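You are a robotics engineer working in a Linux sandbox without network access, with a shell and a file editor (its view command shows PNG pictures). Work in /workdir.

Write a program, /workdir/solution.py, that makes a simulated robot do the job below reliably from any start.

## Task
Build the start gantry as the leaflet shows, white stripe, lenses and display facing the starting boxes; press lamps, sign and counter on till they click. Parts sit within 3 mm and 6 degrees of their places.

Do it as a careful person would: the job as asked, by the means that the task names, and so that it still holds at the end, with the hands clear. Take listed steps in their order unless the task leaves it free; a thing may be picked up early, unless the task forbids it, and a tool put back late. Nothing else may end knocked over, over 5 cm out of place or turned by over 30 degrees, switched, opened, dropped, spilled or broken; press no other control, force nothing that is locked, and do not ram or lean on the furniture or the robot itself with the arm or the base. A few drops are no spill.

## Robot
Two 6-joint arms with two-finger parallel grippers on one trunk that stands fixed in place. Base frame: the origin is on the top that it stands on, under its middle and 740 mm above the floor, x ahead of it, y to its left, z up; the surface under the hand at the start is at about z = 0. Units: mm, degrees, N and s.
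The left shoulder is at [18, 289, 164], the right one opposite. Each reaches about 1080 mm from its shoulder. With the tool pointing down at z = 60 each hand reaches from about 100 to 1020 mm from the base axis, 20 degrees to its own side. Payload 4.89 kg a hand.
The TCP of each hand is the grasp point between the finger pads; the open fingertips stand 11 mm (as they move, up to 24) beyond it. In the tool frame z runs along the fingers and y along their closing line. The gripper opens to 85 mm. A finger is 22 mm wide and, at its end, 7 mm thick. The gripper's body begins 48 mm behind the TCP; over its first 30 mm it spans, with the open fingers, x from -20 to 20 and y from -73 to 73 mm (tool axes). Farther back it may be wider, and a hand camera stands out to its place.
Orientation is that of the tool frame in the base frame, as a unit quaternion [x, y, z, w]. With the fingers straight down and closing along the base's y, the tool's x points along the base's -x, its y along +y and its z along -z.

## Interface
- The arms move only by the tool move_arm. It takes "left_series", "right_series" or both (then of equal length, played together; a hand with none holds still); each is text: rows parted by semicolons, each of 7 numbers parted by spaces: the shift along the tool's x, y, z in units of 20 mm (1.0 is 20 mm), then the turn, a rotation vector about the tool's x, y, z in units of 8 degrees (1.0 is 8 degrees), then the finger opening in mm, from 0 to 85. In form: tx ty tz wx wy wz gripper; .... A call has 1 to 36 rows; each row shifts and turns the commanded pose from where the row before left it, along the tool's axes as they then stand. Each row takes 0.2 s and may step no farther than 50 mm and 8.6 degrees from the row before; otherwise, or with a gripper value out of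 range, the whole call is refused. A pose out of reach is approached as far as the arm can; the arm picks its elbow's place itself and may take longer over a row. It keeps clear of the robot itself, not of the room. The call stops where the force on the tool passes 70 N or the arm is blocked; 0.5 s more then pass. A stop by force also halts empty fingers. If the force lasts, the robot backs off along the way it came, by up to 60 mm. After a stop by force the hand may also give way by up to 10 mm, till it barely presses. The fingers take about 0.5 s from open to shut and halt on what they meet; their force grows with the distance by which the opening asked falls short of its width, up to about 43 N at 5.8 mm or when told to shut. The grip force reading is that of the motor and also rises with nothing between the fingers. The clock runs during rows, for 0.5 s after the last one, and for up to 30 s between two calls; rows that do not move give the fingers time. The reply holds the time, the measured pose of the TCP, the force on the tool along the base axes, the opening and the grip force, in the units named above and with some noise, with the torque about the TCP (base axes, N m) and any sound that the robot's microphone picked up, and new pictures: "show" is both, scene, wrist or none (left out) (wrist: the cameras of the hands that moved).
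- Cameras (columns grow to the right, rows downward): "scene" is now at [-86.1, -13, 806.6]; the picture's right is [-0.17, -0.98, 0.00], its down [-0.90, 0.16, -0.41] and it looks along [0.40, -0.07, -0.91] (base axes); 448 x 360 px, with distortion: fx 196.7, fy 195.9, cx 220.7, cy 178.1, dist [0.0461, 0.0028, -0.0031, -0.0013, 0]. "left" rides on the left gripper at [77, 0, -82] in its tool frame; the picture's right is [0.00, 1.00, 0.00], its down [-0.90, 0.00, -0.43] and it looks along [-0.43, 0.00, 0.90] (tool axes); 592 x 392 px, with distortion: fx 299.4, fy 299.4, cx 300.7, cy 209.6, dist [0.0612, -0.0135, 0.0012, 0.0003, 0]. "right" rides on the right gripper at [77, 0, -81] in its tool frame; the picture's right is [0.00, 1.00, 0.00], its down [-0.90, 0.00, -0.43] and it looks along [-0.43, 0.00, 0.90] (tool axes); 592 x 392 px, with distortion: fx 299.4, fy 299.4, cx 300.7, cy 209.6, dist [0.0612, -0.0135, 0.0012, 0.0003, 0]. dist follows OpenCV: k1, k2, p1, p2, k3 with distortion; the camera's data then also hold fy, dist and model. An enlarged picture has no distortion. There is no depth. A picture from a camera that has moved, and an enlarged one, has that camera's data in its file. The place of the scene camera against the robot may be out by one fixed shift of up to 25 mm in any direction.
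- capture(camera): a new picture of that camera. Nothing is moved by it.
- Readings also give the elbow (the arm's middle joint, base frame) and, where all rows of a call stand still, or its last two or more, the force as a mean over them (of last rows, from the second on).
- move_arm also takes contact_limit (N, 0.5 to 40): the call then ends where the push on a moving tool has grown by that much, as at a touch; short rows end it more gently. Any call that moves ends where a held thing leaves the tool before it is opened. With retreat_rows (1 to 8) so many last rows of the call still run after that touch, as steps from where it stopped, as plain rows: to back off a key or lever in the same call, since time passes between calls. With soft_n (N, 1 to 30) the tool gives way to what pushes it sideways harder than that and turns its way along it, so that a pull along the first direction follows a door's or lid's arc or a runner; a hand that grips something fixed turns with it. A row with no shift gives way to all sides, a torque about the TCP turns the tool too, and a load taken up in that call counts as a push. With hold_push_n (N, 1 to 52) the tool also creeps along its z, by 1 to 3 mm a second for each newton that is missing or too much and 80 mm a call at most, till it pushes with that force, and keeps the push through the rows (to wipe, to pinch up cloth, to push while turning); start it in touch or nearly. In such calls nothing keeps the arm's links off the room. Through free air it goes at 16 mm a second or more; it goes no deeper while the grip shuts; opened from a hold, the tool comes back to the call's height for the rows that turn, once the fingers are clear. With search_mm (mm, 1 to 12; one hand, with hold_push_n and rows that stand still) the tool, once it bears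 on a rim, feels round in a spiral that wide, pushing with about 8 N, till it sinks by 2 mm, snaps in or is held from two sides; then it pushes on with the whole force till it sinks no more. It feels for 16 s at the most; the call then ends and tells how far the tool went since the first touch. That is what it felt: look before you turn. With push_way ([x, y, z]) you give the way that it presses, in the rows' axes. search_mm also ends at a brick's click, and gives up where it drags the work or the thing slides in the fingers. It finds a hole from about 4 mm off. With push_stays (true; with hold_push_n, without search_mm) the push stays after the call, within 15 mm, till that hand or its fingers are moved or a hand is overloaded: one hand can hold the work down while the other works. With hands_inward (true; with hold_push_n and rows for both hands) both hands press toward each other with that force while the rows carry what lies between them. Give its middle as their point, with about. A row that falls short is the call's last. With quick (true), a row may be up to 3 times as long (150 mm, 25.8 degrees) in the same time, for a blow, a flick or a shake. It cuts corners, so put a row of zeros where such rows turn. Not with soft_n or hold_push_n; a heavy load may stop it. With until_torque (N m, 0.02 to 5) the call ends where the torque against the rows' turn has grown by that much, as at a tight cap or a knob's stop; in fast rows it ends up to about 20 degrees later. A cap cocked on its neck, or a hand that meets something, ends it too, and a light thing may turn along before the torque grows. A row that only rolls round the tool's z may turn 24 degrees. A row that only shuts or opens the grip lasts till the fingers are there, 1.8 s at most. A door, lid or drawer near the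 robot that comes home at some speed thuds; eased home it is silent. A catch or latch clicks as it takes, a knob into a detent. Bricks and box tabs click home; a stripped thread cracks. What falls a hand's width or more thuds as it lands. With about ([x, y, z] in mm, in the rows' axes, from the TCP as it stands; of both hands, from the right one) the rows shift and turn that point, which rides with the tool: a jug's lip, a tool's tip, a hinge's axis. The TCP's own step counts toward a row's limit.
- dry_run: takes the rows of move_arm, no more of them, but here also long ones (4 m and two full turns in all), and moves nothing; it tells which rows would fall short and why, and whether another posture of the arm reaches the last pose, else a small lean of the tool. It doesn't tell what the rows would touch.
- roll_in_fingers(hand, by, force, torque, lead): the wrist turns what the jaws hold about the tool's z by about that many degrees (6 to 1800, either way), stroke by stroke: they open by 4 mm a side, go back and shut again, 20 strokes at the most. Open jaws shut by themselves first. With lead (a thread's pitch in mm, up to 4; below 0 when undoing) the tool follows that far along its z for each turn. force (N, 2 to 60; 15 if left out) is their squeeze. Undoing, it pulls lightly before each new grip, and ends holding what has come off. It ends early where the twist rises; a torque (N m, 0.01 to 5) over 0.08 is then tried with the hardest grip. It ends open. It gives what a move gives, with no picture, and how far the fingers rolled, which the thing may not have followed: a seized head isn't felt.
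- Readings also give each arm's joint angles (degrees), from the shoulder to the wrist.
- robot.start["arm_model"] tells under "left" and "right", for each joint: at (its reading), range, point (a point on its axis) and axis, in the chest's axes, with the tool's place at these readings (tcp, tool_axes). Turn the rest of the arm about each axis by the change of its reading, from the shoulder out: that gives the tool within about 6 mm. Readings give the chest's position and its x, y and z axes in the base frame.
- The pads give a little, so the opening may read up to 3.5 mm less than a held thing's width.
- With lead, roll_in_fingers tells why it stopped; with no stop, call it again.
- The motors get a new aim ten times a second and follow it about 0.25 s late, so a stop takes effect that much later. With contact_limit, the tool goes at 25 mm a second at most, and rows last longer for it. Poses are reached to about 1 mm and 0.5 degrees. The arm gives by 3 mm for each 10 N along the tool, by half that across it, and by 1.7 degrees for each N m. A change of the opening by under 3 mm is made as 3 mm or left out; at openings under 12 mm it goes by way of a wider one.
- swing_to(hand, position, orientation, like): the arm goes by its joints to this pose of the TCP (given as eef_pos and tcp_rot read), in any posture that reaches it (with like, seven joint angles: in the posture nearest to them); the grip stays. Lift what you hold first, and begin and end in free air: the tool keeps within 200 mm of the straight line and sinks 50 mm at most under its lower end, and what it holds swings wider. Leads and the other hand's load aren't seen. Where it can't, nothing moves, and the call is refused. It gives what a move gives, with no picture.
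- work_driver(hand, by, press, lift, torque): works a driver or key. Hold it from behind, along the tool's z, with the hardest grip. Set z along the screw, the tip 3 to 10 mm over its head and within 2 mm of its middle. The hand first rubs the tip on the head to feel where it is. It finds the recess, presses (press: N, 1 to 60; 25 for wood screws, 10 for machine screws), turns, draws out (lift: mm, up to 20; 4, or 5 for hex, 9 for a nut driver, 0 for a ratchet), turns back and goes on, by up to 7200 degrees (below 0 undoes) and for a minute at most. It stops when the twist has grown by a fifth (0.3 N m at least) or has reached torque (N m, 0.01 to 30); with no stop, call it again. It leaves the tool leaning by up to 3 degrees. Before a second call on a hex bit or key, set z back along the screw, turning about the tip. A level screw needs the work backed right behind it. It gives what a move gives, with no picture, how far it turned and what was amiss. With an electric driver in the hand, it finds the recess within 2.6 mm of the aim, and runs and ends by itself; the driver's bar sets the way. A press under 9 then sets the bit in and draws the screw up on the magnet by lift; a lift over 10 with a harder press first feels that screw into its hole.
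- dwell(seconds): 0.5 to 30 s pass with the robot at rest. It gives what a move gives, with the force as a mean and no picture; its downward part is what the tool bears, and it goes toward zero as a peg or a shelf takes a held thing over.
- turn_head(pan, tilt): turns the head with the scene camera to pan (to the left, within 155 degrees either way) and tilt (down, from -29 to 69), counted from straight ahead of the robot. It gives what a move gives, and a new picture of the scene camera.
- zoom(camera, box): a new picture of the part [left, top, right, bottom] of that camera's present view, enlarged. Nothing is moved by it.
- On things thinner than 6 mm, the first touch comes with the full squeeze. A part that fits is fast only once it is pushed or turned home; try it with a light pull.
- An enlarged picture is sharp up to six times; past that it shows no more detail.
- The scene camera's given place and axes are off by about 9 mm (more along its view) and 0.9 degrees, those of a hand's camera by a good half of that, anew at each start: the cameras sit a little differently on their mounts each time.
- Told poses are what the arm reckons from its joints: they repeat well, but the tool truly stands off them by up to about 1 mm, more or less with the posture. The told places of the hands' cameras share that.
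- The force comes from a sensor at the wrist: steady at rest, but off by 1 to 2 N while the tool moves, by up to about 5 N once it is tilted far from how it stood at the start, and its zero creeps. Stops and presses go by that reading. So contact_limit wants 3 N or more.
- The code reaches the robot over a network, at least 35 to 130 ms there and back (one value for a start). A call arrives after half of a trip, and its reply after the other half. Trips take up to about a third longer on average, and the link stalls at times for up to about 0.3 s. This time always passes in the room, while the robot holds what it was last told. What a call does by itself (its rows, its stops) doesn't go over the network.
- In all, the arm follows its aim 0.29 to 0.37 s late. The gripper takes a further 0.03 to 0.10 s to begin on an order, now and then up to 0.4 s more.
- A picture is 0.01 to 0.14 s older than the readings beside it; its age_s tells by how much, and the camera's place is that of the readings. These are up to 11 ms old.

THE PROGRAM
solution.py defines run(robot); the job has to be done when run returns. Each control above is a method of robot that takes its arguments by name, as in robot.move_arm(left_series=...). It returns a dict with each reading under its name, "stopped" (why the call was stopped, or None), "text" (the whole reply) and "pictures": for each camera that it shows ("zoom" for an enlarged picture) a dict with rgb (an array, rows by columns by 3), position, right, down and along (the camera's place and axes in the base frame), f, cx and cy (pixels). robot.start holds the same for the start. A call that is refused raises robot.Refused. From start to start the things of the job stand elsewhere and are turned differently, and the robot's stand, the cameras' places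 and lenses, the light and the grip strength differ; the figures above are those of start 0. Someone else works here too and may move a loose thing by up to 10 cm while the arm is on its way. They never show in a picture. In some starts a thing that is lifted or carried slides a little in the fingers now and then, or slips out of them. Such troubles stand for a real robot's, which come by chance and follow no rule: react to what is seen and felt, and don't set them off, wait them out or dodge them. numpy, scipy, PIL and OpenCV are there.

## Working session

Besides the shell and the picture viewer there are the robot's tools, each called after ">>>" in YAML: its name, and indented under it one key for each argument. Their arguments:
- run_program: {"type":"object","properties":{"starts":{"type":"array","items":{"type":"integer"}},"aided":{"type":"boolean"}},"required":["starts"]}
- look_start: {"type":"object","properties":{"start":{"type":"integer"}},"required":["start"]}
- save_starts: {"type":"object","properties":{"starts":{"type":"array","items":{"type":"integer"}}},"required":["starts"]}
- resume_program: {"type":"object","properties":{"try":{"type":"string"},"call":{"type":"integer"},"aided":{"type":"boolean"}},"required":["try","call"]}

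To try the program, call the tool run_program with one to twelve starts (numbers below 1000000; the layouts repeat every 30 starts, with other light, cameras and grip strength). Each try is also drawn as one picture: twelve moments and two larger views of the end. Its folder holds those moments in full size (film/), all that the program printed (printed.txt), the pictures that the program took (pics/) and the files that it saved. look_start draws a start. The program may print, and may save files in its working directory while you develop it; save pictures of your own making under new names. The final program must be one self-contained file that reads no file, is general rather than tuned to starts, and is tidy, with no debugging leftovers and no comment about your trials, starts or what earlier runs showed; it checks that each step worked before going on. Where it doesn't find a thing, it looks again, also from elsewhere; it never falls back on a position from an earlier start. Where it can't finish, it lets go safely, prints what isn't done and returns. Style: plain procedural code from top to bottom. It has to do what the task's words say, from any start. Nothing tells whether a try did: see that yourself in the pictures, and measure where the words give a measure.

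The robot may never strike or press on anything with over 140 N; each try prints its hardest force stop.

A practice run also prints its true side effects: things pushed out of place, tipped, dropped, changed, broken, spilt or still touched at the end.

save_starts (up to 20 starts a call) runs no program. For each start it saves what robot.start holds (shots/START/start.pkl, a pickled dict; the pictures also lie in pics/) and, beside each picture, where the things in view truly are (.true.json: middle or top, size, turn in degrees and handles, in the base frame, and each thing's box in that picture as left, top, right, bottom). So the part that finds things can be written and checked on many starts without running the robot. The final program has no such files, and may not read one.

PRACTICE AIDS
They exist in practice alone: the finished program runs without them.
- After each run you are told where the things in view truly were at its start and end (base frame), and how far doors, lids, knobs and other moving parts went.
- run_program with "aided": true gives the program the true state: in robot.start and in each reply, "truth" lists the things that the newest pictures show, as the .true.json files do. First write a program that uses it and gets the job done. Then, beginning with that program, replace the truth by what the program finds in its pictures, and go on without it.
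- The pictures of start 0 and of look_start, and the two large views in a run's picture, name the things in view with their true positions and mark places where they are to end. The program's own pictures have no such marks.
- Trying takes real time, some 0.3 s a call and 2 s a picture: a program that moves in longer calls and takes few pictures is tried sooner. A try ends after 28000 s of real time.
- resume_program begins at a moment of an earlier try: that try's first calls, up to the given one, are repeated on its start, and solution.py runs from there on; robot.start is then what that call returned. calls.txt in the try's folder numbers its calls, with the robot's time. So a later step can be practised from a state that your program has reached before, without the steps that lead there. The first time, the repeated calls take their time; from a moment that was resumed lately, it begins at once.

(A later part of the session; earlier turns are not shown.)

```bash
cd /workdir; cat src/65_find.py
```

```text
# ---------------------------------------------------------------- finding parts

def ramp(x, zero, one):
    return np.clip((x - zero) / (one - zero), 0, 1).astype(np.float32)


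def colour_maps(view):
    """For each colour of the kit and of the table, how much each pixel is of it (0 to 1)."""
    h, s, v = cv2.split(cv2.cvtColor((view["rgb"] * view["gains"] / 255).astype(np.float32), cv2.COLOR_RGB2HSV))
    hues = {"red": (0, 10, 0.53), "yellow": (48, 10, 0.55), "green": (139, 11, 0.57), "blue": (222, 14, 0.45),
            "purple": (263, 14, 0.36), "mat": (156, 18, 0.24), "wood": (22, 14, 0.13)}
    maps = {name: ramp(np.abs(wrap(h - hue)), half + 6, half) * ramp(s, least - 0.05, least + 0.05) * ramp(v, 0.06, 0.14)
            for name, (hue, half, least) in hues.items()}
    maps["mat"] *= 1 - maps["green"]
    maps["dark"] = ramp(v, 0.35, 0.26) * np.maximum(ramp(s, 0.36, 0.26), ramp(v, 0.16, 0.1)) * (1 - maps["wood"])
    maps["pale"] = ramp(s, 0.31, 0.22) * ramp(v, 0.26, 0.35) * (1 - maps["wood"])
    return maps


def outlines(view, model, T):
    """Outlines (pixels) and colours of a model's pieces, the farthest first."""
    eye = carry(inverse(T), view["pose"][:3, 3])
    pieces = sorted(model["solids"], key=lambda s: -np.linalg.norm(s["corners"].mean(0) - eye))
    pieces += [p for p in model["patches"] if (eye - p["corners"][0]) @ p["normal"] > 0]
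    pixels, depth = project(view, carry(T, np.vstack([p["corners"] for p in pieces])))
    cuts = np.cumsum([len(p["corners"]) for p in pieces])
    return [(pixels[cut - len(p["corners"]):cut], p["colour"]) for p, cut in zip(pieces, cuts)
            if depth[cut - len(p["corners"]):cut].max() > 10]


def covered(view, things, grow):
    """Mask of the pixels that these (model, frame) pairs cover, grown by so many pixels."""
    mask = np.zeros(view["rgb"].shape[:2], np.uint8)
    for model, T in things:
        for pixels, _ in outlines(view, model, T):
            fill(mask, pixels, 1)
    return cv2.dilate(mask, np.ones((2 * grow + 1,) * 2, np.uint8)) > 0


def at_height(view, pixel, height):
    """The point at this height that a pixel shows."""
    ray = view["pose"][:3, :3] @ [*(pixel - view["centre"]) / view["f"], 1]
    return view["pose"][:3, 3] + ray * (height - view["pose"][2, 3]) / min(ray[2], -0.05)


def resting(kind, axes, x, y, floor=MAT):
    """Frame of a part that lies turned by axes with its middle over x, y."""
    middle = axes @ kind["middle"]
    return frame([x - middle[0], y - middle[1], floor - (kind["corners"] @ axes[2]).min()], axes)


def middle_of(part):
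    return carry(part["pose"], part["kind"]["middle"])


def seeds(view, maps, kind, unknown):
    """Pixels round which there is a spot of a kind's colours."""
    scale = view["f"] / view["pose"][2, 3]
    key = sum(maps[c] for c in kind["colours"])
    spots = cv2.GaussianBlur(key * ~unknown, (0, 0), 6 * scale) - cv2.GaussianBlur(key * ~unknown, (0, 0), 26 * scale)
    found = []
    while spots.max() > 0.33 and len(found) < 12:
        row, column = np.unravel_index(spots.argmax(), spots.shape)
        found.append(np.array([column, row], float))
        cv2.circle(spots, (int(column), int(row)), int(max(24, 0.6 * kind["radius"]) * scale), 0, -1)
    return found


def colour_pattern(view, kind, T, names):
    """Weights that ask for a part's colours where it shows at T and for others round it; and their corner."""
    pieces = outlines(view, kind, T)
    pixels = np.vstack([p for p, _ in pieces])
    corner = np.floor(pixels.min(0)).astype(int) - 4
    labels = np.zeros((np.ceil(pixels.max(0)).astype(int) + 5 - corner)[::-1], np.uint8)
    for pixels, colour in pieces:
        fill(labels, pixels - corner, names.index(colour) + 1 if colour in names else 9)
    ring = (cv2.dilate(labels, np.ones((7, 7), np.uint8)) > 0) & (labels == 0)
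    pattern = np.dstack([(labels == k + 1) - 0.5 * ring * (name in kind["colours"]) for k, name in enumerate(names)])
    return (pattern / np.abs(pattern).sum()).astype(np.float32), corner


def colour_guesses(view, maps, unknown, kind, rests, seed, slack):
    """Ways in which a part may lie near a pixel, going by colours: (likeness, frame), the likeliest first."""
    names = sorted({p["colour"] for p in kind["solids"] + kind["patches"]} - {"any"})
    slack, rim = int(slack * view["f"] / np.linalg.norm(at_height(view, seed, 20) - view["pose"][:3, 3])), 400
    image = np.pad(np.dstack([(2 * maps[name] - 1) * ~unknown for name in names]), ((rim, rim), (rim, rim), (0, 0)))

    def best_shift(axes, pixel, slack):
        height = carry(resting(kind, axes, 0, 0), kind["middle"])[2]
        pattern, corner = colour_pattern(view, kind, resting(kind, axes, *at_height(view, pixel, height)[:2]), names)
        (left, top), (rows, columns) = np.maximum(corner + rim - slack, 0), np.add(pattern.shape[:2], 2 * slack)
        window = image[top:top + rows, left:left + columns]
        if window.shape[:2] != (rows, columns):
            return -1, axes, pixel, None
        _, likeness, _, best = cv2.minMaxLoc(cv2.matchTemplate(window, pattern, cv2.TM_CCORR))
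        pixel = pixel + best - slack
        return likeness, axes, pixel, resting(kind, axes, *at_height(view, pixel, height)[:2])

    rough = []
    for rest in rests:
        span = 360 // kind["turns"] if abs(rest[2, 2]) > 0.99 else 360
        tries = [best_shift(turn("z", yaw) @ rest, seed, slack) for yaw in range(0, span, 15)]
        rough += [t for i, t in enumerate(tries) if t[0] >= max(0.1, tries[i - 1][0], tries[(i + 1) % len(tries)][0])]
    guesses = []
    for best in sorted(rough, key=lambda t: -t[0])[:5 * len(rests) if kind["radius"] < 40 else 4]:
        for step in (7, 3.5, 2, 1)[:1 + int(np.log2(kind["radius"] / 15))]:
            best = max((best_shift(turn("z", a) @ best[1], best[2], 4 + slack // 6) for a in (0, -step, step)), key=lambda t: t[0])
        guesses.append((best[0], best[3]))
    guesses.sort(key=lambda guess: -guess[0])
    return [guess for guess in guesses if guess[0] > max(0.4, guesses[0][0] - 0.2)]


def shrunk(view, scale):
    """A view at a smaller size."""
    rgb = cv2.resize(view["rgb"], None, fx=scale, fy=scale, interpolation=cv2.INTER_AREA)
    blind = cv2.resize(view["blind"].astype(np.uint8), rgb.shape[1::-1], interpolation=cv2.INTER_NEAREST) > 0
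    return {**view, "rgb": rgb, "blind": blind, "f": view["f"] * scale, "centre": (view["centre"] + 0.5) * scale - 0.5}


def on_floor(view, wood, kind, T):
    """A frame moved along the line of sight till the part rests on the mat or on the wood that shows round it."""
    body = covered(view, [(kind, T)], 4)
    ring = covered(view, [(kind, T)], 9) & ~body
    floor = MAT * (1 - np.clip(1.3 * wood[ring].mean(), 0, 1)) if ring.any() else MAT
    ray = carry(T, kind["middle"]) - view["pose"][:3, 3]
    return shifted(T, ray / ray[2] * (floor - carry(T, kind["corners"])[:, 2].min()))


def refit(view, kind, T, reach, others):
    """Fit a part that lies on the table: the balance of evidence, the share of its edges found, and its frame."""
    tilt = max(1, 70 / kind["radius"])
    T = fit([view], kind, T, [6, 6, 0.05, 0.05, 0.05, 6], (reach, reach / 1.6, reach / 2.5), others)[0]
    T, found, matches = fit([view], kind, T, [2, 2, 0.15, tilt, tilt, 3], (2, 1.3, 0.9, 0.7), others)
    return sum((m["counts"] * (2 * m["hit"] - 1)).sum() for m in matches), found, T


def close_guesses(view, kind, rests, near, others):
    """Fit every way in which a part may lie near a point of an enlarged view; the best first."""
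    scale = view["f"] / np.linalg.norm(near - view["pose"][:3, 3])
    small = shrunk(view, min(1, max(1, 40 / kind["radius"]) / scale))
    maps, unknown = colour_maps(small), covered(small, small["hand"] + others, 1) | small["blind"]
    guesses = colour_guesses(small, maps, unknown, kind, rests, project(small, near)[0], 6 + 0.1 * kind["radius"])
    return sorted((refit(view, kind, on_floor(small, maps["wood"], kind, T), 3, others) for _, T in guesses),
                  key=lambda guess: -guess[0])


def in_sight(job, without=None):
    """Models and frames of all known things that may hide a part."""
    return [(PLATE, job["plate"]), (MAST_SHAPE, TOP)] + [(part["kind"], part["pose"]) for part in standing(job, without)]


def twins(kind, T):
    """The frames in which a part looks just as in T."""
    return [T @ frame(axes=turn("z", 360 * k / kind["turns"])) for k in range(kind["turns"])]


def apart(kind, a, b):
    """Distance and angle between two frames of a part."""
    cosine = max((np.trace(T[:3, :3].T @ b[:3, :3]) - 1) / 2 for T in twins(kind, a))
    angle = np.degrees(np.arccos(np.clip(a[:3, 2] @ b[:3, 2] if kind["turns"] > 4 else cosine, -1, 1)))
    return np.linalg.norm(carry(a, kind["middle"]) - carry(b, kind["middle"])), angle


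def believe(part, guesses):
    """Keep the best of the (evidence, share found, frame) guesses as a part's pose, and its rivals beside it."""
    kept = []
    for guess in sorted(guesses, key=lambda guess: -guess[0]):
        if all(apart(part["kind"], guess[2], other[2])[1] > 20 for other in kept):
            kept.append(guess)
    part["guesses"] = [guess for guess in kept[:4] if guess[0] > kept[0][0] - 150]
    part["pose"] = part["guesses"][0][2]


def certain(part):
    return len(part["guesses"]) < 2 or part["guesses"][0][0] - part["guesses"][1][0] > 70


def restudy(job, hand, part):
    """Measure a loose part anew from where the hand is. False if it does not show where it was."""
    kind = part["kind"]
    view = look(job, hand, carry(part["pose"], kind["corners"]), 10)
    if view is None:
        return False
    fits = [refit(view, kind, T, 3, in_sight(job, part)) for _, _, T in part["guesses"]]
    if max(found for _, found, _ in fits) < 0.55:
        return False
    believe(part, [(old[0] + new[0], *new[1:]) for old, new in zip(part["guesses"], fits)])
    return True


def forget(part):
    if part["pose"] is not None:
        part["last"] = middle_of(part)
    part.update(pose=None, hand=None, seated=False)


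def check_parts(job, view, maps):
    """Forget each loose part whose colours a view does not show in its place."""
    for part in standing(job):
        kind = part["kind"]
        pixels, depth = project(view, carry(part["pose"], kind["corners"]))
        if part["seated"] or depth.min() < 60 or not inside(view, pixels, 6).all():
            continue
        unknown = covered(view, view["hand"] + in_sight(job, part), 2) | view["blind"]
        body = covered(view, [(kind, part["pose"])], 0)
        shown = body & ~unknown
        if shown.sum() > 0.5 * body.sum() and sum(maps[c] for c in kind["colours"])[shown].mean() < 0.35:
            forget(part)


def spot_parts(job, hand, view, maps, any_way):
    """Look in a whole view for the parts that are missing; with any_way, also for such as have fallen over."""
    for kind in [BEAM, COUNTER, BARRIER, *LAMPS, SIGN, TYRE, TOWER]:
        missing = [part for part in job["parts"] if part["kind"] is kind and part["pose"] is None]
        if not missing:
            continue
        rests = kind["rests"] if any_way or any(part["touched"] for part in missing) else kind["rests"][:kind["usual"]]
        unknown = covered(view, view["hand"] + in_sight(job), 2) | view["blind"]
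        rough = [colour_guesses(view, maps, unknown, kind, rests, seed, 8 + 0.55 * kind["radius"])
                 for seed in seeds(view, maps, kind, unknown)]
        for likeness, T in sorted((guesses[0] for guesses in rough if guesses), key=lambda guess: -guess[0])[:5]:
            near = carry(T, kind["middle"])
            if not missing or likeness < 0.45 or any(np.linalg.norm(middle_of(p) - near) < 20 for p in standing(job)):
                continue
            close = look(job, hand, carry(T, kind["corners"]), 12 + 0.1 * kind["radius"])
            guesses = close_guesses(close, kind, rests, near, in_sight(job)) if close else []
            if guesses and guesses[0][1] > 0.55 and guesses[0][0] > 20:
                DBG("spot", kind["name"], near.round(), round(likeness, 2), [(int(g[0]), round(g[1], 2)) for g in guesses[:3]])
                missing.sort(key=lambda part: 1e4 if part["last"] is None else np.linalg.norm(part["last"] - near))
                believe(missing.pop(0), guesses)


# ---------------------------------------------------------------- the room round the kit

def carve(job, view, maps):
    """Lower the heights that unknown things may have, wherever a view sees past them onto the bare table."""
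    hand = covered(view, view["hand"], 3) | view["blind"]
    table = maps["mat"] + maps["wood"] > 0.5
    white_or_kit = (maps["pale"] > 0.5) | covered(view, in_sight(job), 4)
    rows, columns = np.indices(hand.shape)
    rays = np.dstack([columns - view["centre"][0], rows - view["centre"][1], np.full(hand.shape, view["f"])]) @ view["pose"][:3, :3].T
    reach = view["pose"][0, 3] + rays[..., 0] * view["pose"][2, 3] / np.maximum(-rays[..., 2], 1)
    bare = (table | white_or_kit & (reach < job["mat"][1])).astype(np.uint8)
    bare = cv2.morphologyEx(cv2.morphologyEx(bare, cv2.MORPH_CLOSE, np.ones((5, 5))), cv2.MORPH_OPEN, np.ones((9, 9)))
    for level in (MAT, 15, 30, 50, 75, 110):
        if level < view["pose"][2, 3] - 60:
            free = on_plane(view, np.float32(bare * ~hand), frame([0, 0, level]), *GRID) > 0.9
            job["heights"][free] = np.minimum(job["heights"][free], level)


def map_room(job):
    """From the carved heights, what the hand and the arm have to stay above.

    Behind the mat stand the leaflets, which lean back, and behind them the wall.
    """
    x, y = np.meshgrid(*GRID, indexing="ij")
    heights, (front, back, right, _) = job["heights"], job["mat"]
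    for part in standing(job):
        outline = np.zeros(x.shape, np.uint8)
        fill(outline, np.column_stack(cells(carry(part["pose"], part["kind"]["corners"]))[::-1]), 1)
        heights[cv2.dilate(outline, np.ones((5, 5))) > 0] = MAT
    heights[(np.hypot(x - 60, np.abs(y) - 420) < 170) | (np.hypot(x, y) < 150)] = MAT
    heights = np.where((x > back) & (heights >= UNSEEN), 900, heights)
    heights[(heights <= MAT) & ((x < front) | (x > back) | (y < right))] = 0
    for row in np.flatnonzero(GRID[0] > back):
        heights[row] = np.minimum(heights[row], heights[row - 1] + 2.3 * CELL)
    heights[x > back + 200] = 900
    job["near"] = cv2.dilate(heights, np.ones((3, 3)))
    job["round"] = cv2.dilate(heights, cv2.getStructuringElement(cv2.MORPH_ELLIPSE, (15, 15)))


def scan(job, hand, any_way=False):
    """Take a whole view, and bring the parts' places and the map of the room up to date with it."""
    view = look(job, hand)
    maps = colour_maps(view)
    check_parts(job, view, maps)
    spot_parts(job, hand, view, maps, any_way)
    if job["mat"] is not None:
        carve(job, view, maps)
        map_room(job)
    return view, maps


def overlook(job, hand, target, distance, slopes=(0, 15, 30), toward=None):
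    """Bring a camera over a point, at the first of these slopes that the arm can reach."""
    heading = np.degrees(np.arctan2(target[1] + 420 * SIDE[hand], target[0] - 60))
    yaws = [heading + a for a in (0, 45, -45, 90, -90, 135, -135, 180)] if toward is None else [toward]
    return any(travel(job, hand, facing(target, distance + more, yaw, slope), 85)
               for slope in slopes for more in (0, 70) for yaw in yaws)


def mat_edges(shots):
    """Front, back, right and left edge of the green mat, from whole views and their colours."""
    mat = np.any([on_plane(view, maps["mat"], frame([0, 0, MAT]), *GRID) > 0.5 for view, maps in shots], 0)
    xs, ys = (steps[counts > 0.4 * counts.max()] for steps, counts in zip(GRID, (mat.sum(1), mat.sum(0))))
    return xs.min(), xs.max(), ys.min(), ys.max()


def survey(job):
    """Look over the whole table: for the parts, the mat, and what else stands there."""
    x, y = job["plate"][:2, 3]
    shots = []
    for dx, dy in ((-110, 230), (120, 230), (120, -170), (-60, -170), (-120, 20), (60, 20)):
        if any(travel(job, "right", facing([x + dx + more, y + dy, 0], 430, 0, 0), 85) for more in (0, 40, 80)):
            shots.append(scan(job, "right"))
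    job["mat"] = mat_edges(shots)
    for view, maps in shots:
        carve(job, view, maps)
    map_room(job)


def search(job):
    """Look for missing parts, first round where they were, then from ever other places. True if none is left."""
    def missing():
        return [part for part in job["parts"] if part["pose"] is None]

    x, y = job["plate"][:2, 3]
    places = [part["last"][:2] for part in missing() if part["last"] is not None]
    places += [(x + dx, y + dy) for dx, dy in ((-220, -280), (-220, 0), (-220, 280), (0, 300), (170, 300), (140, 0), (170, -250), (0, -250))]
    for hand, distance, slopes in (("right", 340, (0, 15, 30)), ("right", 360, (30, -25)), ("left", 380, (10, 30))):
        for place in places:
            if not missing():
                return True
            use_hand(job, hand)
            if overlook(job, hand, [*place, 0], distance, slopes):
                scan(job, hand, any_way=True)
    return not missing()


def inspect(job, hand, part):
    """Look at a loose part from near by, and from its ends till it is clear which way round it lies."""
    if overlook(job, hand, middle_of(part), 300):
        scan(job, hand)
        if part["pose"] is None or not restudy(job, hand, part):
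            forget(part)
            scan(job, hand, any_way=True)
    for angle in (0, 180, 50, 230, -50, 130):
        if part["pose"] is None or certain(part):
            break
        way = part["pose"][:3, 2] if abs(part["pose"][2, 2]) < 0.7 else part["pose"][:3, 1]
        toward = np.degrees(np.arctan2(way[1], way[0])) + angle
        if (overlook(job, hand, middle_of(part), 250, (40, 28), toward)
                or overlook(job, hand, middle_of(part), 250, (-22,), toward + 180)):
            restudy(job, hand, part)
    return part["pose"] is not None
```

```bash
cd /workdir; cat src/70_plan.py src/80_work.py
```

```text
# ---------------------------------------------------------------- choosing grips and places

APPROACH = frame([0, 0, -45])


def grips_of(kind):
    """Every way in which the hand can hold a part, with the tool's frame in the part's."""
    if "holds" in kind:
        return kind["holds"]
    kind["holds"] = []
    for number, (axis, width, middle) in enumerate(kind["grips"]):
        closing = np.eye(3)["xyz".index(axis)]
        start = np.array([0, 1.0, 0]) if axis == "z" else np.array([0, 0, -1.0])
        tip, skin = fingertip(width), hand_skin(width + 2)
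        wanted = np.where(skin[:, 2] < tip - 39, 4, 0.5)
        pad = np.array([[x, width / 2 - 1, tip - z] for x in np.arange(-10.5, 11) for z in np.arange(0.5, 30)])
        slides = (0, -2, 2, -4, 4) if number >= kind["last_grips"] and kind["radius"] < 40 else (0,)
        holds = []
        for angle, depth, slide in itertools.product(range(0, 360, 15), (11, 8, 5, 3, 1, -1, -3), slides):
            along = turn(axis, angle) @ start
            across = np.cross(closing, along)
            tool = frame(middle + (depth - tip) * along + slide * across, np.column_stack([across, closing, along]))
            area = np.any([gaps(carry(tool, pad), s) < 0 for s in kind["bulk"]], 0).sum()
            for tool in (tool, tool @ frame(axes=turn("z", 180))):
                if area > 35 and all((gaps(carry(tool, skin), s) > wanted).all() for s in kind["bulk"]):
                    holds.append({"frame": tool, "width": width, "last": number < kind["last_grips"] and along[2] < -0.85,
                                  "next": {}, "cost": 5 * number + abs(slide) + 11 - depth + 1500 / min(area, 400)})
        kind["holds"] += holds
    return kind["holds"]


def tilt_of(tool):
    return np.degrees(np.arccos(np.clip(-tool[2, 2], -1, 1)))


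def rest_of(kind, T):
    """Which of its rests a part at T is nearest to."""
    ups = np.array([twin[2, :3] for twin in twins(kind, T)])
    return int(np.argmax([(ups @ rest[2]).max() for rest in kind["rests"]]))


def hold_cost(grip, T, floor=MAT):
    """How poor a grip on a part at T is by its tilt and by its fingertips' nearness to the floor; inf if it is no use."""
    tool = T @ grip["frame"]
    lowest = tool[2, 3] + fingertip(grip["width"]) * tool[2, 2] - 11 * abs(tool[2, 0]) - grip["width"] / 2 * abs(tool[2, 1])
    if abs(tool[2, 1]) > 0.25 or tool[2, 2] > -0.34 or lowest < floor + 1:
        return np.inf
    return tilt_of(tool) ** 2 / 40 + 6 * max(0, floor + 3 - lowest)


def next_cost(kind, rest, grip):
    """How poor a grip is for the next step from a rest: into the seat, or to a better rest. Gives that rest too."""
    if kind["ranks"][rest] == 0:
        return (0 if grip["last"] else np.inf), 0
    if rest not in grip["next"]:
        grip["next"][rest] = min((hold_cost(grip, resting(kind, kind["rests"][k], 0, 0)), k)
                                 for k, rank in enumerate(kind["ranks"]) if rank < kind["ranks"][rest])
    return grip["next"][rest]


def grip_room(job, hand, grip, T, solids, gap):
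    """Room to spare for a hand that comes to a part at T with the fingers wider by gap, shuts, and lifts."""
    tool = T @ grip["frame"]
    room = room_left(job, hand, [tool, shifted(tool, [0, 0, 20]), shifted(tool, [0, 0, 40])], grip["width"], solids)
    if room < 0:
        return room
    return min(room, room_left(job, hand, [tool, tool @ frame([0, 0, -20]), tool @ APPROACH], grip["width"] + gap, solids))


def with_other_parked(job, hand):
    return {**job, "aim": {hand: job["aim"][hand], OTHER[hand]: rest_frames(OTHER[hand])[0]}}


def strain(hand, tools):
    """How awkward these tool frames are for an arm."""
    joints, leeway, _ = arm_pose(hand, np.array(tools))
    return np.abs(joints[:, 5]) / 30 + 2 * np.maximum(0, 6 - leeway) + 1e3 * (leeway < 0)


def ranked_grips(kind, T, later_cost):
    """The (cost, grip, frame of the part) of all grips on a part at T that later_cost does not rule out."""
    floor = min(MAT, carry(T, kind["corners"])[:, 2].min())
    tries = [(hold_cost(grip, twin, floor), grip, twin) for twin in twins(kind, T) for grip in grips_of(kind)]
    tries = [(cost + grip["cost"] + later_cost(grip), grip, twin) for cost, grip, twin in tries if cost < np.inf]
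    return sorted((way for way in tries if way[0] < np.inf), key=lambda way: way[0])


def ways_to_take(job, hand, part, solids, later_cost):
    """Yield the (grip, frame of the part) for which there is room, the best first."""
    tries = ranked_grips(part["kind"], part["pose"], later_cost)
    if not tries:
        return
    tools = np.array([twin @ grip["frame"] for _, grip, twin in tries])
    costs = strain(hand, tools) + [way[0] for way in tries]
    for failed in part["failed"]:
        costs += 30 * (np.linalg.norm((tools - failed)[:, :3] * [60, 60, 60, 1], axis=(1, 2)) < 30)
    for k in np.argsort(costs)[:(costs < 1e3).sum()]:
        if grip_room(job, hand, *tries[k][1:], solids, 16) >= 0:
            yield tries[k][1:]


def has_route(job, plan, solids):
    hand, grip, kind = plan["hand"], plan["grip"], plan["part"]["kind"]
    start, end = plan["from"] @ grip["frame"], plan["to"] @ grip["frame"]
    load = carry(inverse(grip["frame"]), kind["skin"])
    lifted, hover = shifted(start, [0, 0, 40]), shifted(end, [0, 0, 40])
    return route(job, hand, lifted, hover, grip["width"], solids, load) is not None


def plan_to_seat(job, hand, part, seat):
    """A way to bring a part straight into its place, or None."""
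    kind, solids, job = part["kind"], obstacles(job, part), with_other_parked(job, hand)
    seats = twins(kind, seat)
    for grip, twin in ways_to_take(job, hand, part, solids, lambda grip: next_cost(kind, 0, grip)[0]):
        rooms = np.array([grip_room(job, hand, grip, T, solids, 10) for T in seats])
        for k in np.argsort(strain(hand, np.array(seats) @ grip["frame"]) - np.minimum(rooms, 4)):
            plan = {"hand": hand, "part": part, "grip": grip, "from": twin, "to": seats[k], "seat": True}
            if rooms[k] >= 0 and has_route(job, plan, solids):
                return plan
    return None


def free_spots(job, part, away):
    """Places on the mat or on the wood before it, the best first; and a map of the distance from all else."""
    x, y = np.meshgrid(*GRID, indexing="ij")
    front, back, right, left = job["mat"]
    taken = np.zeros(x.shape, np.uint8)
    for model, T in in_sight(job, part):
        fill(taken, np.column_stack(cells(carry(T, model["corners"]))[::-1]), 1)
    taken[(job["near"] > MAT) | (np.hypot(x - 60, np.abs(y) - 420) < 230)] = 1
    clear = cv2.distanceTransform(1 - taken, cv2.DIST_L2, 5) * CELL
    spots = []
    for floor, nearest, farthest in ((MAT, front, back), (0, 90, front)):
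        inner = np.min([x - nearest, farthest - x, y - right, left - y], 0)
        for i, j in itertools.product(range(0, x.shape[0], 5), range(0, x.shape[1], 5)):
            if inner[i, j] > 32 and clear[i, j] > 40 and (away is None or np.hypot(x[i, j] - away[0], y[i, j] - away[1]) > 130):
                way = np.linalg.norm(middle_of(part)[:2] - [x[i, j], y[i, j]])
                spots.append((way / 12 - min(clear[i, j], 85) + 25 * (floor == 0), x[i, j], y[i, j], floor))
    return [spot[1:] for spot in sorted(spots)], clear


def ways_to_set_down(job, hand, part, grip, rest, spots, clear, solids):
    """Yield frames of a part that is held by grip and set down on a free spot, turned by rest."""
    kind = part["kind"]
    for x, y, floor in spots:
        ends = np.array([resting(kind, turn("z", yaw) @ rest, x, y, floor) for yaw in range(0, 360, 30)])
        joints, leeway, _ = arm_pose(hand, ends @ grip["frame"])
        for k in np.argsort(np.abs(joints[:, 5]) + np.abs(joints[:, 4] - 90)):
            if (leeway[k] > 8 and clear[cells(carry(ends[k], kind["skin"]))].min() > 22
                    and grip_room(job, hand, grip, ends[k], solids, 12) >= 0):
                yield ends[k]


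def easy_to_take(job, kind, T, next_grips, solids):
    """Whether the right hand has plenty of room for one of next_grips on a part at T."""
    job = with_other_parked(job, "right")
    return any(strain("right", [T @ grip["frame"]])[0] < 6 and grip_room(job, "right", grip, T, solids, 16) >= 0
               and grip_room(job, "right", grip, shifted(T, [0, 0, 8]), solids, 28) > 2 for grip in next_grips)


def plan_to_table(job, hand, part, away=None):
    """A way to set a part down on a free spot where it is easy to take again, or None.

    It comes to lie in a better rest; or, with away, as it lies now but far from that point.
    """
    kind, solids, job = part["kind"], obstacles(job, part), with_other_parked(job, hand)
    now = rest_of(kind, part["pose"])
    spots, clear = free_spots(job, part, away)
    later = solids + [s for other, seat in STEPS for s in placed(other["bulk"], job["plate"] @ frame(seat))]

    def outcome(grip):
        return next_cost(kind, now, grip) if away is None else (hold_cost(grip, resting(kind, kind["rests"][now], 0, 0)), now)

    @functools.cache
    def next_grips(rest):
        ways = ranked_grips(kind, resting(kind, kind["rests"][rest], 0, 0), lambda grip: next_cost(kind, rest, grip)[0])
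        return [grip for _, grip, twin in ways if np.allclose(twin[:3, :3], kind["rests"][rest])][:2]

    for grip, twin in itertools.islice(ways_to_take(job, hand, part, solids, lambda grip: outcome(grip)[0]), 10):
        rest = outcome(grip)[1]
        for T in itertools.islice(ways_to_set_down(job, hand, part, grip, kind["rests"][rest], spots[:60], clear, solids), 120):
            plan = {"hand": hand, "part": part, "grip": grip, "from": twin, "to": T, "seat": False}
            if easy_to_take(job, kind, T, next_grips(rest), later) and has_route(job, plan, solids):
                return plan
    return None


def plan_move(job, part, seat):
    """The next move that brings a part nearer to its seat: into it, to a better rest, or to a roomier spot."""
    upright = rest_of(part["kind"], part["pose"]) == 0
    for hand in SIDE:
        plan = plan_to_seat(job, hand, part, seat) if upright else plan_to_table(job, hand, part)
        plan = plan or plan_to_table(job, hand, part, middle_of(part))
        if plan:
            return plan
    return None


def plan_to_clear(job, part, seat):
    """A move that takes a loose part out of another's way, or None."""
    others = sorted((p for p in loose(job) if p is not part), key=lambda p: np.linalg.norm(middle_of(p) - middle_of(part)))
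    for count, other in enumerate(others[:3], 1):
        if plan_move({**job, "parts": [p for p in job["parts"] if all(p is not q for q in others[:count])]}, part, seat):
            return next(filter(None, (plan_to_table(job, hand, other, middle_of(part)) for hand in SIDE)), None)
    return None


# ---------------------------------------------------------------- handling parts

def tool_now(job, hand):
    return tool_frame(job["reading"], hand)


def still_held(job, part):
    """Check by the fingers' opening that a part is in the hand; if it is not, forget where it is."""
    hand = part["hand"]
    if hand is None:
        return False
    part["pose"] = tool_now(job, hand) @ part["in_hand"]
    if abs(job["reading"][hand + "_grip_width"] - part["grip"]["width"]) < 4:
        return True
    DBG("LOST", part["kind"]["name"], job["reading"][hand + "_grip_width"], middle_of(part).round(), job["reading"]["text"].split("\n")[-2:])
    let_go(job, part)
    forget(part)
    return False


def let_go(job, part, gap=12):
    """Open the fingers and draw them back."""
    hand = part["hand"]
    set_fingers(job, hand, part["grip"]["width"] + gap)
    part["hand"] = None
    glide(job, hand, job["aim"][hand] @ APPROACH)


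def measure_in_hand(job, part):
    """Find how a part sits between the fingers, where it may have slid or turned. False if that is unclear."""
    kind, hand = part["kind"], part["hand"]
    corners = np.clip(carry(part["in_hand"], kind["corners"]), [-150, -60, -20], [60, 60, 200])
    view = look(job, hand, carry(tool_now(job, hand), corners), 14)
    tool = view["tool"]
    pivot = tool @ frame([0, 0, fingertip(part["grip"]["width"]) - 10])

    def attempt(x, z, angle, reaches):
        start = pivot @ nudge([x, 0, z, 0, angle, 0]) @ inverse(pivot) @ tool @ part["in_hand"]
        T, found, matches = fit([view], kind, start, [2, 0.5, 1, 0.4, 3, 0.4], reaches, pivot=pivot)
        return sum((2 * m["hit"] - 1).sum() for m in matches), found, T

    best = attempt(0, 0, 0, (2, 1.3, 0.9, 0.7))
    first = best[1]
    if best[1] < 0.8:
        slides = itertools.product((0, -5, 5, -10, 10), (0, 5, 10, -5), (0, -8, 8, -18, 18))
        slid = max((attempt(*slide, (3.5, 2, 1.2, 0.7)) for slide in slides), key=lambda guess: guess[0])
        if slid[1] > best[1] + 0.06:
            best = slid
    change = inverse(pivot) @ best[2] @ inverse(tool @ part["in_hand"]) @ pivot
    if best[1] < 0.8 or np.linalg.norm(change[:3, 3]) > 1.5 or np.linalg.norm(rotation_vector(change[:3, :3])) > 2.5: DBG("  in hand", pic(job), round(first, 2), round(best[1], 2), change[:3, 3].round(1), rotation_vector(change[:3, :3]).round(1))
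    if best[1] > 0.5:
        part["in_hand"] = inverse(tool) @ best[2]
    return best[1] > 0.5


def take(job, plan):
    """Grip a part as planned and lift it. False if it is not in the hand then."""
    hand, part, grip = plan["hand"], plan["part"], plan["grip"]
    kind, before, tool = part["kind"], part["pose"], plan["from"] @ grip["frame"]
    if not travel(job, hand, tool @ APPROACH, grip["width"] + 16):
        DBG("NO WAY to take", kind["name"])
        part["failed"].append(tool)
        return False
    if not restudy(job, hand, part):
        DBG("GONE", kind["name"], pic(job))
        forget(part)
        return False
    T = max(twins(kind, part["pose"]), key=lambda twin: np.trace(twin[:3, :3].T @ plan["from"][:3, :3]))
    distance, angle = apart(kind, before, T)
    tool = T @ grip["frame"]
    DBG("take", kind["name"], hand[0], pic(job), middle_of(part).round(), round(part["guesses"][0][1], 2), round(distance, 1), round(angle, 1), "tilt", round(tilt_of(tool)), "seat" if plan["seat"] else "")
    if distance > 5 or angle > 9:
        return False
    if grip_room(job, hand, grip, T, obstacles(job, part), 16) < -2:
        DBG("NO ROOM")
        part["failed"].append(tool)
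        return False
    glide(job, hand, tool @ frame([0, 0, -35]))
    if not glide(job, hand, tool, 9, contact_limit=9) and np.linalg.norm(tool_now(job, hand)[:3, 3] - tool[:3, 3]) > 3:
        DBG("BLOCKED", tool_now(job, hand)[:3, 3] - tool[:3, 3], job["reading"]["text"].split("\n")[-1][:200])
        glide(job, hand, tool @ APPROACH)
        part["failed"].append(tool)
        part["touched"] = True
        return False
    planned = inverse(grip["frame"])
    off = inverse(tool_now(job, hand)) @ T @ grip["frame"]
    part.update(hand=hand, grip=grip, touched=True,
                in_hand=nudge([off[0, 3], 0, off[2, 3], 0, rotation_vector(off[:3, :3])[1], 0]) @ planned)
    set_fingers(job, hand, 0)
    if not still_held(job, part):
        part["failed"].append(tool)
        return False
    glide(job, hand, shifted(job["aim"][hand], [0, 0, 40]), 10)
    if still_held(job, part):
        measure_in_hand(job, part)
    return part["hand"] is not None


def move_held(job, part, T, height, step, **options):
    """Move a held part straight to a height over T."""
    return glide(job, part["hand"], shifted(T, [0, 0, height]) @ inverse(part["in_hand"]), step, **options)


def bring_over(job, part, T, height):
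    """Carry a held part till it hovers over T, and see how it sits in the hand. False if it does not get there."""
    arrived = travel(job, part["hand"], shifted(T, [0, 0, 40]) @ inverse(part["in_hand"]))
    if not still_held(job, part) or not arrived:
        DBG("NO WAY over")
        return False
    move_held(job, part, T, height, 10, contact_limit=10)
    if not still_held(job, part):
        return False
    measure_in_hand(job, part)
    return True


def set_down(job, part, T):
    """Lower a held part till the table bears it at T, and let go."""
    hand = part["hand"]
    if not bring_over(job, part, T, 20):
        return
    move_held(job, part, T, 8, 6, contact_limit=6)
    move_held(job, part, T, -3, 2, contact_limit=4)
    if still_held(job, part):
        DBG("  set down", (part["pose"][:3, 3] - T[:3, 3]).round(1), T[:3, 3].round(), "tilt", round(tilt_of(job["aim"][hand])))
        let_go(job, part)
        believe(part, [(0, 1, T)])
        if not restudy(job, hand, part):
            DBG("NOT THERE", pic(job))
            forget(part)


def push_home(job, part, seat):
    """Lower a held part onto its pegs. True if it is down, and has clicked if it is one that clicks."""
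    hand, kind = part["hand"], part["kind"]

    def left_over():
        return (tool_now(job, hand) @ part["in_hand"])[2, 3] - seat[2, 3]

    def press(force, **more):
        down = job["aim"][hand][:3, :3].T @ [0, 0, -1]
        follow(job, hand, [job["aim"][hand]] * 8, hold_push_n=force, push_way=down.round(4).tolist(), **more)
        note("press")

    def note(what):
        DBG("  ", what, ((tool_now(job, hand) @ part["in_hand"])[:3, 3] - seat[:3, 3]).round(1), job["reading"][hand + "_ft_force"], [t[:130] for t in job["reading"]["text"].split("\n")[17:] if "as much as was asked" not in t])

    job["heard"] = ""
    move_held(job, part, seat, kind["peg"] + 2, 5)
    move_held(job, part, seat, -2, 3, contact_limit=14)
    note("lower")
    if left_over() > kind["peg"] - 3.2 and still_held(job, part):
        press(12, search_mm=4)
    if still_held(job, part) and ("click" not in job["heard"] if kind["pressed"] else left_over() > 2):
        press(32 if kind["pressed"] else 15)
    return still_held(job, part) and ("click" in job["heard"] or left_over() < 2.2)


def put_in_place(job, part, seat):
    """Fit a held part into its seat and let go; where that fails, it is still held or lost."""
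    hand, kind = part["hand"], part["kind"]
    beam = next(p for p in job["parts"] if p["kind"] is BEAM)
    model, place = (BEAM, beam["pose"]) if kind["pressed"] else (PLATE, job["plate"])
    for _ in range(3):
        if not bring_over(job, part, seat, kind["peg"] + 10):
            return
        view = look(job, hand)
        others = [(p["kind"], p["pose"]) for p in standing(job) if p["kind"] is not model] + [(kind, view["tool"] @ part["in_hand"])]
        T, found, _ = fit([view], model, place, [1, 1, 0.5, 0.1, 0.1, 0.3], (2.5, 1.5, 1, 0.8), others, pivot=frame(seat[:3, 3]))
        seen = T @ inverse(place) @ seat
        DBG("  support", pic(job), round(found, 2), (seen[:3, 3] - seat[:3, 3]).round(1), rotation_vector(seen[:3, :3] @ seat[:3, :3].T).round(1)[2])
        aim = frame([*seen[:2, 3], seat[2, 3]], seat[:3, :3]) if found > 0.45 and apart(kind, seen, seat)[0] < 3 else seat
        if push_home(job, part, aim):
            let_go(job, part, 10)
            part.update(pose=seat, seated=True)
            view = look(job, hand, carry(seat, kind["corners"]), 10)
            T, found, _ = fit([view], kind, seat, [1, 1, 1, 1, 1, 1], (2.5, 1.5, 1, 0.8), in_sight(job, part))
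            DBG("  seated", pic(job), round(found, 2), (T[:3, 3] - seat[:3, 3]).round(1), rotation_vector(T[:3, :3] @ seat[:3, :3].T).round(1))
            return
        if part["hand"] is None:
            return
        glide(job, hand, shifted(job["aim"][hand], [0, 0, 25]), 8)


def carry_out(job, plan):
    """Make one planned move. Where the part cannot go where it should, it is put back."""
    part = plan["part"]
    use_hand(job, plan["hand"])
    if take(job, plan):
        (put_in_place if plan["seat"] else set_down)(job, part, plan["to"])
    if part["hand"]:
        part["failed"].append(plan["from"] @ plan["grip"]["frame"])
        set_down(job, part, plan["from"])
    if part["hand"]:
        raise RuntimeError(f"the {part['kind']['name']} could not be put back")


def bring(job, kind, place=None):
    """Bring a loose part of a kind to its place on the plate; with no place, stand it upright. True if that is done."""
    for _ in range(12):
        seat = None if place is None else job["plate"] @ frame(place)
        search(job)
        parts = [part for part in loose(job) if part["kind"] is kind]
        if not parts:
            break
        part = parts[0] if seat is None else min(parts, key=lambda p: np.linalg.norm(middle_of(p) - seat[:3, 3]))
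        if seat is None and rest_of(kind, part["pose"]) == 0:
            return True
        use_hand(job, "right")
        if not inspect(job, "right", part) or not search(job) or seat is None and rest_of(kind, part["pose"]) == 0:
            continue
        plan = plan_move(job, part, seat) or seat is not None and plan_to_clear(job, part, seat)
        if not plan:
            DBG("NO PLAN", kind["name"], middle_of(part).round())
            break
        carry_out(job, plan)
        if part["seated"]:
            return True
    return False


def new_job(robot):
    job = {"robot": robot, "reading": robot.start, "heard": "", "plate": None, "mat": None, "calibrated": [], "mount": {},
           "aim": {hand: tool_frame(robot.start, hand) for hand in SIDE}, "opening": dict.fromkeys(SIDE, 85),
           "error": dict.fromkeys(SIDE, np.eye(4)), "gains": dict.fromkeys(SIDE, np.ones(3)),
           "parts": [{"kind": kind, "pose": None, "last": None, "hand": None, "seated": False, "touched": False, "failed": []}
                     for kind, _ in STEPS]}
    for name in ("heights", "near", "round"):
        job[name] = np.full([len(steps) for steps in GRID], UNSEEN, np.float32)
    for hand in SIDE:
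        shot = robot.start["pictures"][hand]
        axes = Rotation.from_matrix(np.array([shot["right"], shot["down"], shot["along"]]).T).as_matrix()
        job["mount"][hand] = inverse(job["aim"][hand]) @ frame(shot["position"], axes)
    return job


def build(job):
    for hand in SIDE:
        glide(job, hand, shifted(job["aim"][hand], [0, 0, max(0, 370 - job["aim"][hand][2, 3])]), 40)
    find_plate(job)
    use_hand(job, "right")
    survey(job)
    for kind, place in STEPS:
        if kind is TOWER or kind is BEAM:
            for small in PRESSED:
                bring(job, small)
        if not bring(job, kind, place):
            raise RuntimeError(f"a {kind['name']} is not in its place")
```

```bash
cd /workdir; cat dev/t_all.py dev/lib.py dev/show.py dev/odd.sh dev/plan_test.py dev/feas.py
```

```text
import pickle, traceback
np.set_printoptions(suppress=True, precision=2, linewidth=200)
NAMES={'striped barrier':BARRIER,'tyre stack':TYRE,'lattice tower':TOWER,'blue gantry beam':BEAM,'red start lamp':LAMPS[0],'yellow start lamp':LAMPS[1],'green start lamp':LAMPS[2],'chequered sign':SIGN,'purple lap counter':COUNTER}
class Spy:
    def __init__(s,r): s.r=r; s.start=r.start; s.truth=[]; s.t=0; s.sounds=[]
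    def __getattr__(s,n):
        def f(**k):
            out=getattr(s.r,n)(**k)
            if n in('zoom','capture'): s.truth=out.get('truth',[])
            s.t=out.get('time_s',s.t)
            for t in out['text'].split('\n'):
                if 'thud' in t or 'crack' in t: DBG('SOUND',s.t,t[:150])
            return out
        return f
_look=look
def look(job,hand,points=None,margin=0.0):
    v=_look(job,hand,points,margin)
    if v is None: return v
    m={k:a for k,a in v.items() if k not in("gx","gy","hand","rgb","blind")}
    m.update(opening=round(job["reading"][hand+"_grip_width"]),aim=dict(job["aim"]),truth=job["robot"].truth,plate=job["plate"],t=job["robot"].t,
        parts=[(p["kind"]["name"],p["pose"],p["hand"],p.get("in_hand"),p["seated"]) for p in job["parts"]])
    job["meta"].append(m)
    for t in job["robot"].truth:
        k=NAMES.get(t["name"])
        if k is None: continue
        ps=[p for p in job["parts"] if p["kind"] is k]
        if any(p["pose"] is None and p["last"] is None for p in ps): continue
        d=min([np.linalg.norm(carry(v["tool"]@p["in_hand"] if p["hand"]==hand else p["pose"],k["middle"])-t["centre"]) for p in ps if p["pose"] is not None],default=99)
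        key=(t["name"],tuple(np.round(np.array(t["centre"])/6)))
        if d>4.5 and key not in job["told"]:
            job["told"].add(key); DBG("  TRUTH",pic(job),f'{job["robot"].t:.0f}s',t["name"],t["centre"],t["yaw"],t["tilt"],"off",round(d))
    return v
def extra(job): pass
def run(robot):
    job=new_job(Spy(robot)); job["meta"]=[]; job["told"]=set()
    try:
        build(job)
        DBG("DONE",job["robot"].t)
        extra(job)
    except Exception:
        DBG("FAILED",traceback.format_exc()[-700:])
    finally:
        pickle.dump({k:job[k] for k in ("heights","near","mat","plate","meta","error","gains")},open("room.pkl","wb"))
import glob,json,pickle,time,sys,os
for _f in sorted(glob.glob('/workdir/src/[1-8]*.py')): exec(compile(open(_f).read(),_f,'exec'))
from PIL import Image
np.set_printoptions(suppress=True,precision=2,linewidth=160)
def shot_of(png):
    j=json.load(open(png[:-4]+'.json')); j['rgb']=np.array(Image.open(png).convert('RGB')); return j
def sheet(ims,cols=2,name='/tmp/a.png'):
    h=max(i.shape[0] for i in ims); w=max(i.shape[1] for i in ims)
    ims=[np.pad(i,((0,h-i.shape[0]),(0,w-i.shape[1]),(0,0))) for i in ims]
    while len(ims)%cols: ims.append(ims[0]*0)
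    Image.fromarray(np.vstack([np.hstack(ims[i:i+cols]) for i in range(0,len(ims),cols)])).save(name)
def draw(v,items,sc=1):
    im=cv2.resize(v['rgb'],None,fx=sc,fy=sc,interpolation=cv2.INTER_CUBIC)
    for m,T in items:
        k=match_edges(v,m,T,1)
        if k:
            ok=(k['weight']>0)&(np.abs(edge_misses(k,T))<max(.5,1.2/k['scale']))
            for u,w in zip(project(v,carry(T,k['points']))[0],ok):
                cv2.circle(im,tuple(np.round((u+.5)*sc-.5).astype(int).tolist()),1,(255,0,255) if w else (0,255,255),-1)
    return im
def view_of(png,err=np.eye(4),gains=np.ones(3),opening=85):
    shot=shot_of(png); rgb=shot['rgb']
    if 'dist' in shot:
        matrix = np.array([[shot["f"], 0, shot["cx"] - 0.5], [0, shot.get("fy", shot["f"]), shot["cy"] - 0.5], [0, 0, 1]])
        even = np.array([[shot["f"], 0, shot["cx"] - 0.5], [0, shot["f"], shot["cy"] - 0.5], [0, 0, 1]])
        rgb = cv2.undistort(rgb, matrix, np.array(shot["dist"]), None, even)
    told=frame(shot["position"],Rotation.from_matrix(np.array([shot["right"], shot["down"], shot["along"]]).T).as_matrix())
    v={"rgb": rgb, "f": shot["f"], "centre": np.array([shot["cx"], shot["cy"]]) - 0.5, "told": told,"pose": told @ err,"tool": told @ inverse(LENS),"gains":gains}
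    v['hand']=[(fingers(opening),v['tool'])]; add_gradients(v); v['blind']=np.zeros(rgb.shape[:2],bool); return v
def survey_data(n):
    f=sorted(glob.glob(f'/workdir/runs/01[01]_start{n}/survey.pkl'))[-1]; d=pickle.load(open(f,'rb'))
    for v in d['views']+[z[2] for z in d['zooms']]:
        v['hand']=[(fingers(85),v['tool'])]; add_gradients(v)
        v['blind']=behind_arms({'aim':{'right':v['tool'],'left':rest_frames('left')[0]}},v)|(cv2.dilate((v['rgb'].max(2)==0).astype(np.uint8),np.ones((5,5)))>0)*(v['f']<400)
    return d
STARTS=[0,1,2,3,4,5,6,9,10,12,14,16,18,19]
SHAPES={'barrier':BARRIER,'tyre':TYRE,'tower':TOWER,'beam':BEAM,'red':LAMPS[0],'yellow':LAMPS[1],'green':LAMPS[2],'sign':SIGN,'counter':COUNTER}
def short(name):
    for k in ('barrier','tyre','tower','beam','sign','counter'):
        if k in name: return k
    if 'lamp' in name: return name.split()[0]
def true_pose(th):
    k=short(th['name']); m=SHAPES[k]
    R=turn('z',th['yaw'])@turn('x',{'sign':100.6}.get(k,90) if th['tilt']>45 else 0)
    return frame(np.array(th['centre'])-R@((m['low']+m['high'])/2),R)
def pose_error(kd,T,T0):
    c=np.linalg.norm(carry(T,kd['middle'])-carry(T0,kd['middle']))
    a=min(np.linalg.norm(rotation_vector((T[:3,:3]@turn('z',360*i/kd['turns'])).T@T0[:3,:3])) for i in range(kd['turns']))
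    return c,a
def run_data(d):
    d=sorted(glob.glob(f'/workdir/runs/{d}*'))[-1] if '/' not in d else d
    r=pickle.load(open(d+'/room.pkl','rb')); r['dir']=d
    r['pngs']=sorted([f for f in glob.glob(d+'/pics/*.png') if not os.path.basename(f).startswith('000')],key=lambda f:int(os.path.basename(f).split('_')[0]))
    return r
def run_view(r,k):
    m=r['meta'][k-1]; v=view_of(r['pngs'][k-1]); assert np.allclose(v['told'],m['told'],atol=0.01)
    v.update(m); v['hand']=[(fingers(m['opening']),m['tool'])]; v['blind']=behind_arms({'aim':m['aim']},v); return v
KINDS={k['name']:k for k in SHAPES.values()}
def believed(v): return [(KINDS[n],v['tool']@ih if h==v['camera'] else T) for n,T,h,ih,s in v['parts'] if T is not None]
exec(open('/workdir/dev/lib.py').read())
# show.py run cols scale n n n  (n with 'o' suffix: overlay beliefs)
r=run_data(sys.argv[1]); ims=[]; sc=float(sys.argv[3])
for a in sys.argv[4:]:
    v=run_view(r,int(a.rstrip('o')))
    im=draw(v,believed(v) if a.endswith('o') else [],sc); cv2.putText(im,a,(3,14),0,0.5,(255,255,0),1); ims.append(im)
sheet(ims,int(sys.argv[2]))
#!/bin/sh
# odd.sh run-glob [context]: the unusual lines of the logs
for d in /workdir/runs/$1*; do echo "== $d"; grep -E -B${2:-0} "TRUTH|LOST|NO |GONE|BLOCKED|NOT THERE|STOP|FAILED|SOUND|Error|DONE|in hand|UNSEATED" $d/log.txt | grep -v "^--" | cut -c1-190 | head -${3:-40}; done
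exec(open('/workdir/dev/lib.py').read())
from multiprocessing import Pool
def offline_job(n):
    d=survey_data(n); st=pickle.load(open(f'/workdir/shots/{n}/start.pkl','rb'))
    class R: start=st
    job=new_job(R); job['aim']={h:rest_frames(h)[0] for h in SIDE}
    things={}
    for f in glob.glob(f'/workdir/shots/{n}/pics/*.true.json'):
        for t in json.load(open(f))['things']: things[(t['name'],tuple(t['centre']))]=t
    for t in d['truth'].values(): things.setdefault((t['name'],tuple(t['centre'])),t)
    job['plate']=d['plate']
    for t in things.values():
        if 'gantry leaflet' in t['name'] or not any(k in t['name'] for k in ('barrier','tyre stack','tower','beam','sign','counter','lamp')): continue
        ps=[p for p in job['parts'] if p['kind'] is SHAPES[short(t['name'])]]
        if any(p['pose'] is not None and np.linalg.norm(middle_of(p)-t['centre'])<15 for p in ps): continue
        p=[p for p in ps if p['pose'] is None][0]; T=true_pose(t); T[2,3]+=min(2,max(0,t['foot_top_z'][0]))-carry(T,p['kind']['corners'])[:,2].min(); believe(p,[(0,1,T)])
    shots=[(v,colour_maps(v)) for v in d['views']]
    job["mat"]=mat_edges(shots)
    for view,maps in shots: carve(job,view,maps)
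    map_room(job)
    return job
def one(n):
    job=offline_job(n); out=[]; t0=time.time()
    miss=[p['kind']['name'] for p in job['parts'] if p['pose'] is None]
    if miss: out.append(f'unknown{miss}')
    def go(kind,seat):
        s=kind['name'][:4]+':'
        for _ in range(5):
            loose=[p for p in standing(job) if p['kind'] is kind and not p['seated']]
            if not loose: break
            part=min(loose,key=lambda p:0 if seat is None else np.linalg.norm(middle_of(p)-seat[:3,3]))
            if seat is None and rest_of(kind,part['pose'])==0: break
            plan=plan_move(job,part,seat)
            if plan is None: s+=f'NONE{middle_of(part).round()}'; part.update(pose=seat if seat is not None else part['pose'],seated=seat is not None); break
            a,b=round(tilt_of(plan['from']@plan['grip']['frame'])),round(tilt_of(plan['to']@plan['grip']['frame']))
            s+=('L' if plan['hand']=='left' else '')+('S' if plan['seat'] else 'f' if rest_of(kind,plan['to'])!=rest_of(kind,plan['from']) else 'MOVE')+(f'{a}/{b}' if a+b>8 else '')+' '
            part['pose']=plan['to']
            if plan['seat']: part['seated']=True; break
        if s[5:].strip() not in ('S',''): out.append(s)
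    for kind,place in STEPS:
        if kind is BEAM or kind is TOWER:
            for small in PRESSED: go(small,None)
        go(kind,job['plate']@frame(place))
    return f'{n} {time.time()-t0:.0f}s '+' '.join(out)
if __name__=='__main__':
    for k in SHAPES.values(): grips_of(k)
    print({n:len(k['holds']) for n,k in SHAPES.items()})
    with Pool(os.cpu_count()) as p:
        for r in p.imap(one,[int(a) for a in sys.argv[1:]] or STARTS): print(r,flush=True)
import sys; kinds=sys.argv[1:] or ['sign','counter','red','tyre','tower','barrier']; sys.argv=sys.argv[:1]
exec(open('/workdir/dev/plan_test.py').read().split("def one")[0])
job=offline_job(4); job['near'][:]=0; job['round'][:]=0
def cell(a):
    name,r=a; k=SHAPES[name]; ok={h:0 for h in ('right','left','any')}; n=0
    for ang in (-65,-30,5,40,75):
        for yaw in range(ang%7,360 if k['usual']>1 else 180//min(2,k['turns']//2),40 if k['usual']>1 else 30):
            T=resting(k,turn('z',yaw)@k['rests'][k['usual']-1],60+r*np.cos(np.radians(ang)),-420+r*np.sin(np.radians(ang)),0)
            if np.hypot(*(carry(T,k['skin'])[:,:2]-[60,-420]).T).min()<85: continue
            part={'kind':k,'pose':T,'failed':[]}; n+=1
            for h in SIDE:
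                if next(ways_to_take(with_other_parked(job,h),h,part,MAST,lambda g:0),None): ok[h]+=1; ok['any']+=1; break
    return f"{name} r{r}: {ok['right']}+{ok['left']}/{n}"
for n in kinds: grips_of(SHAPES[n])
with Pool(2) as p:
    for n in kinds: print(' '.join(p.map(cell,[(n,r) for r in (120,145,175,210,250)])),flush=True)
```

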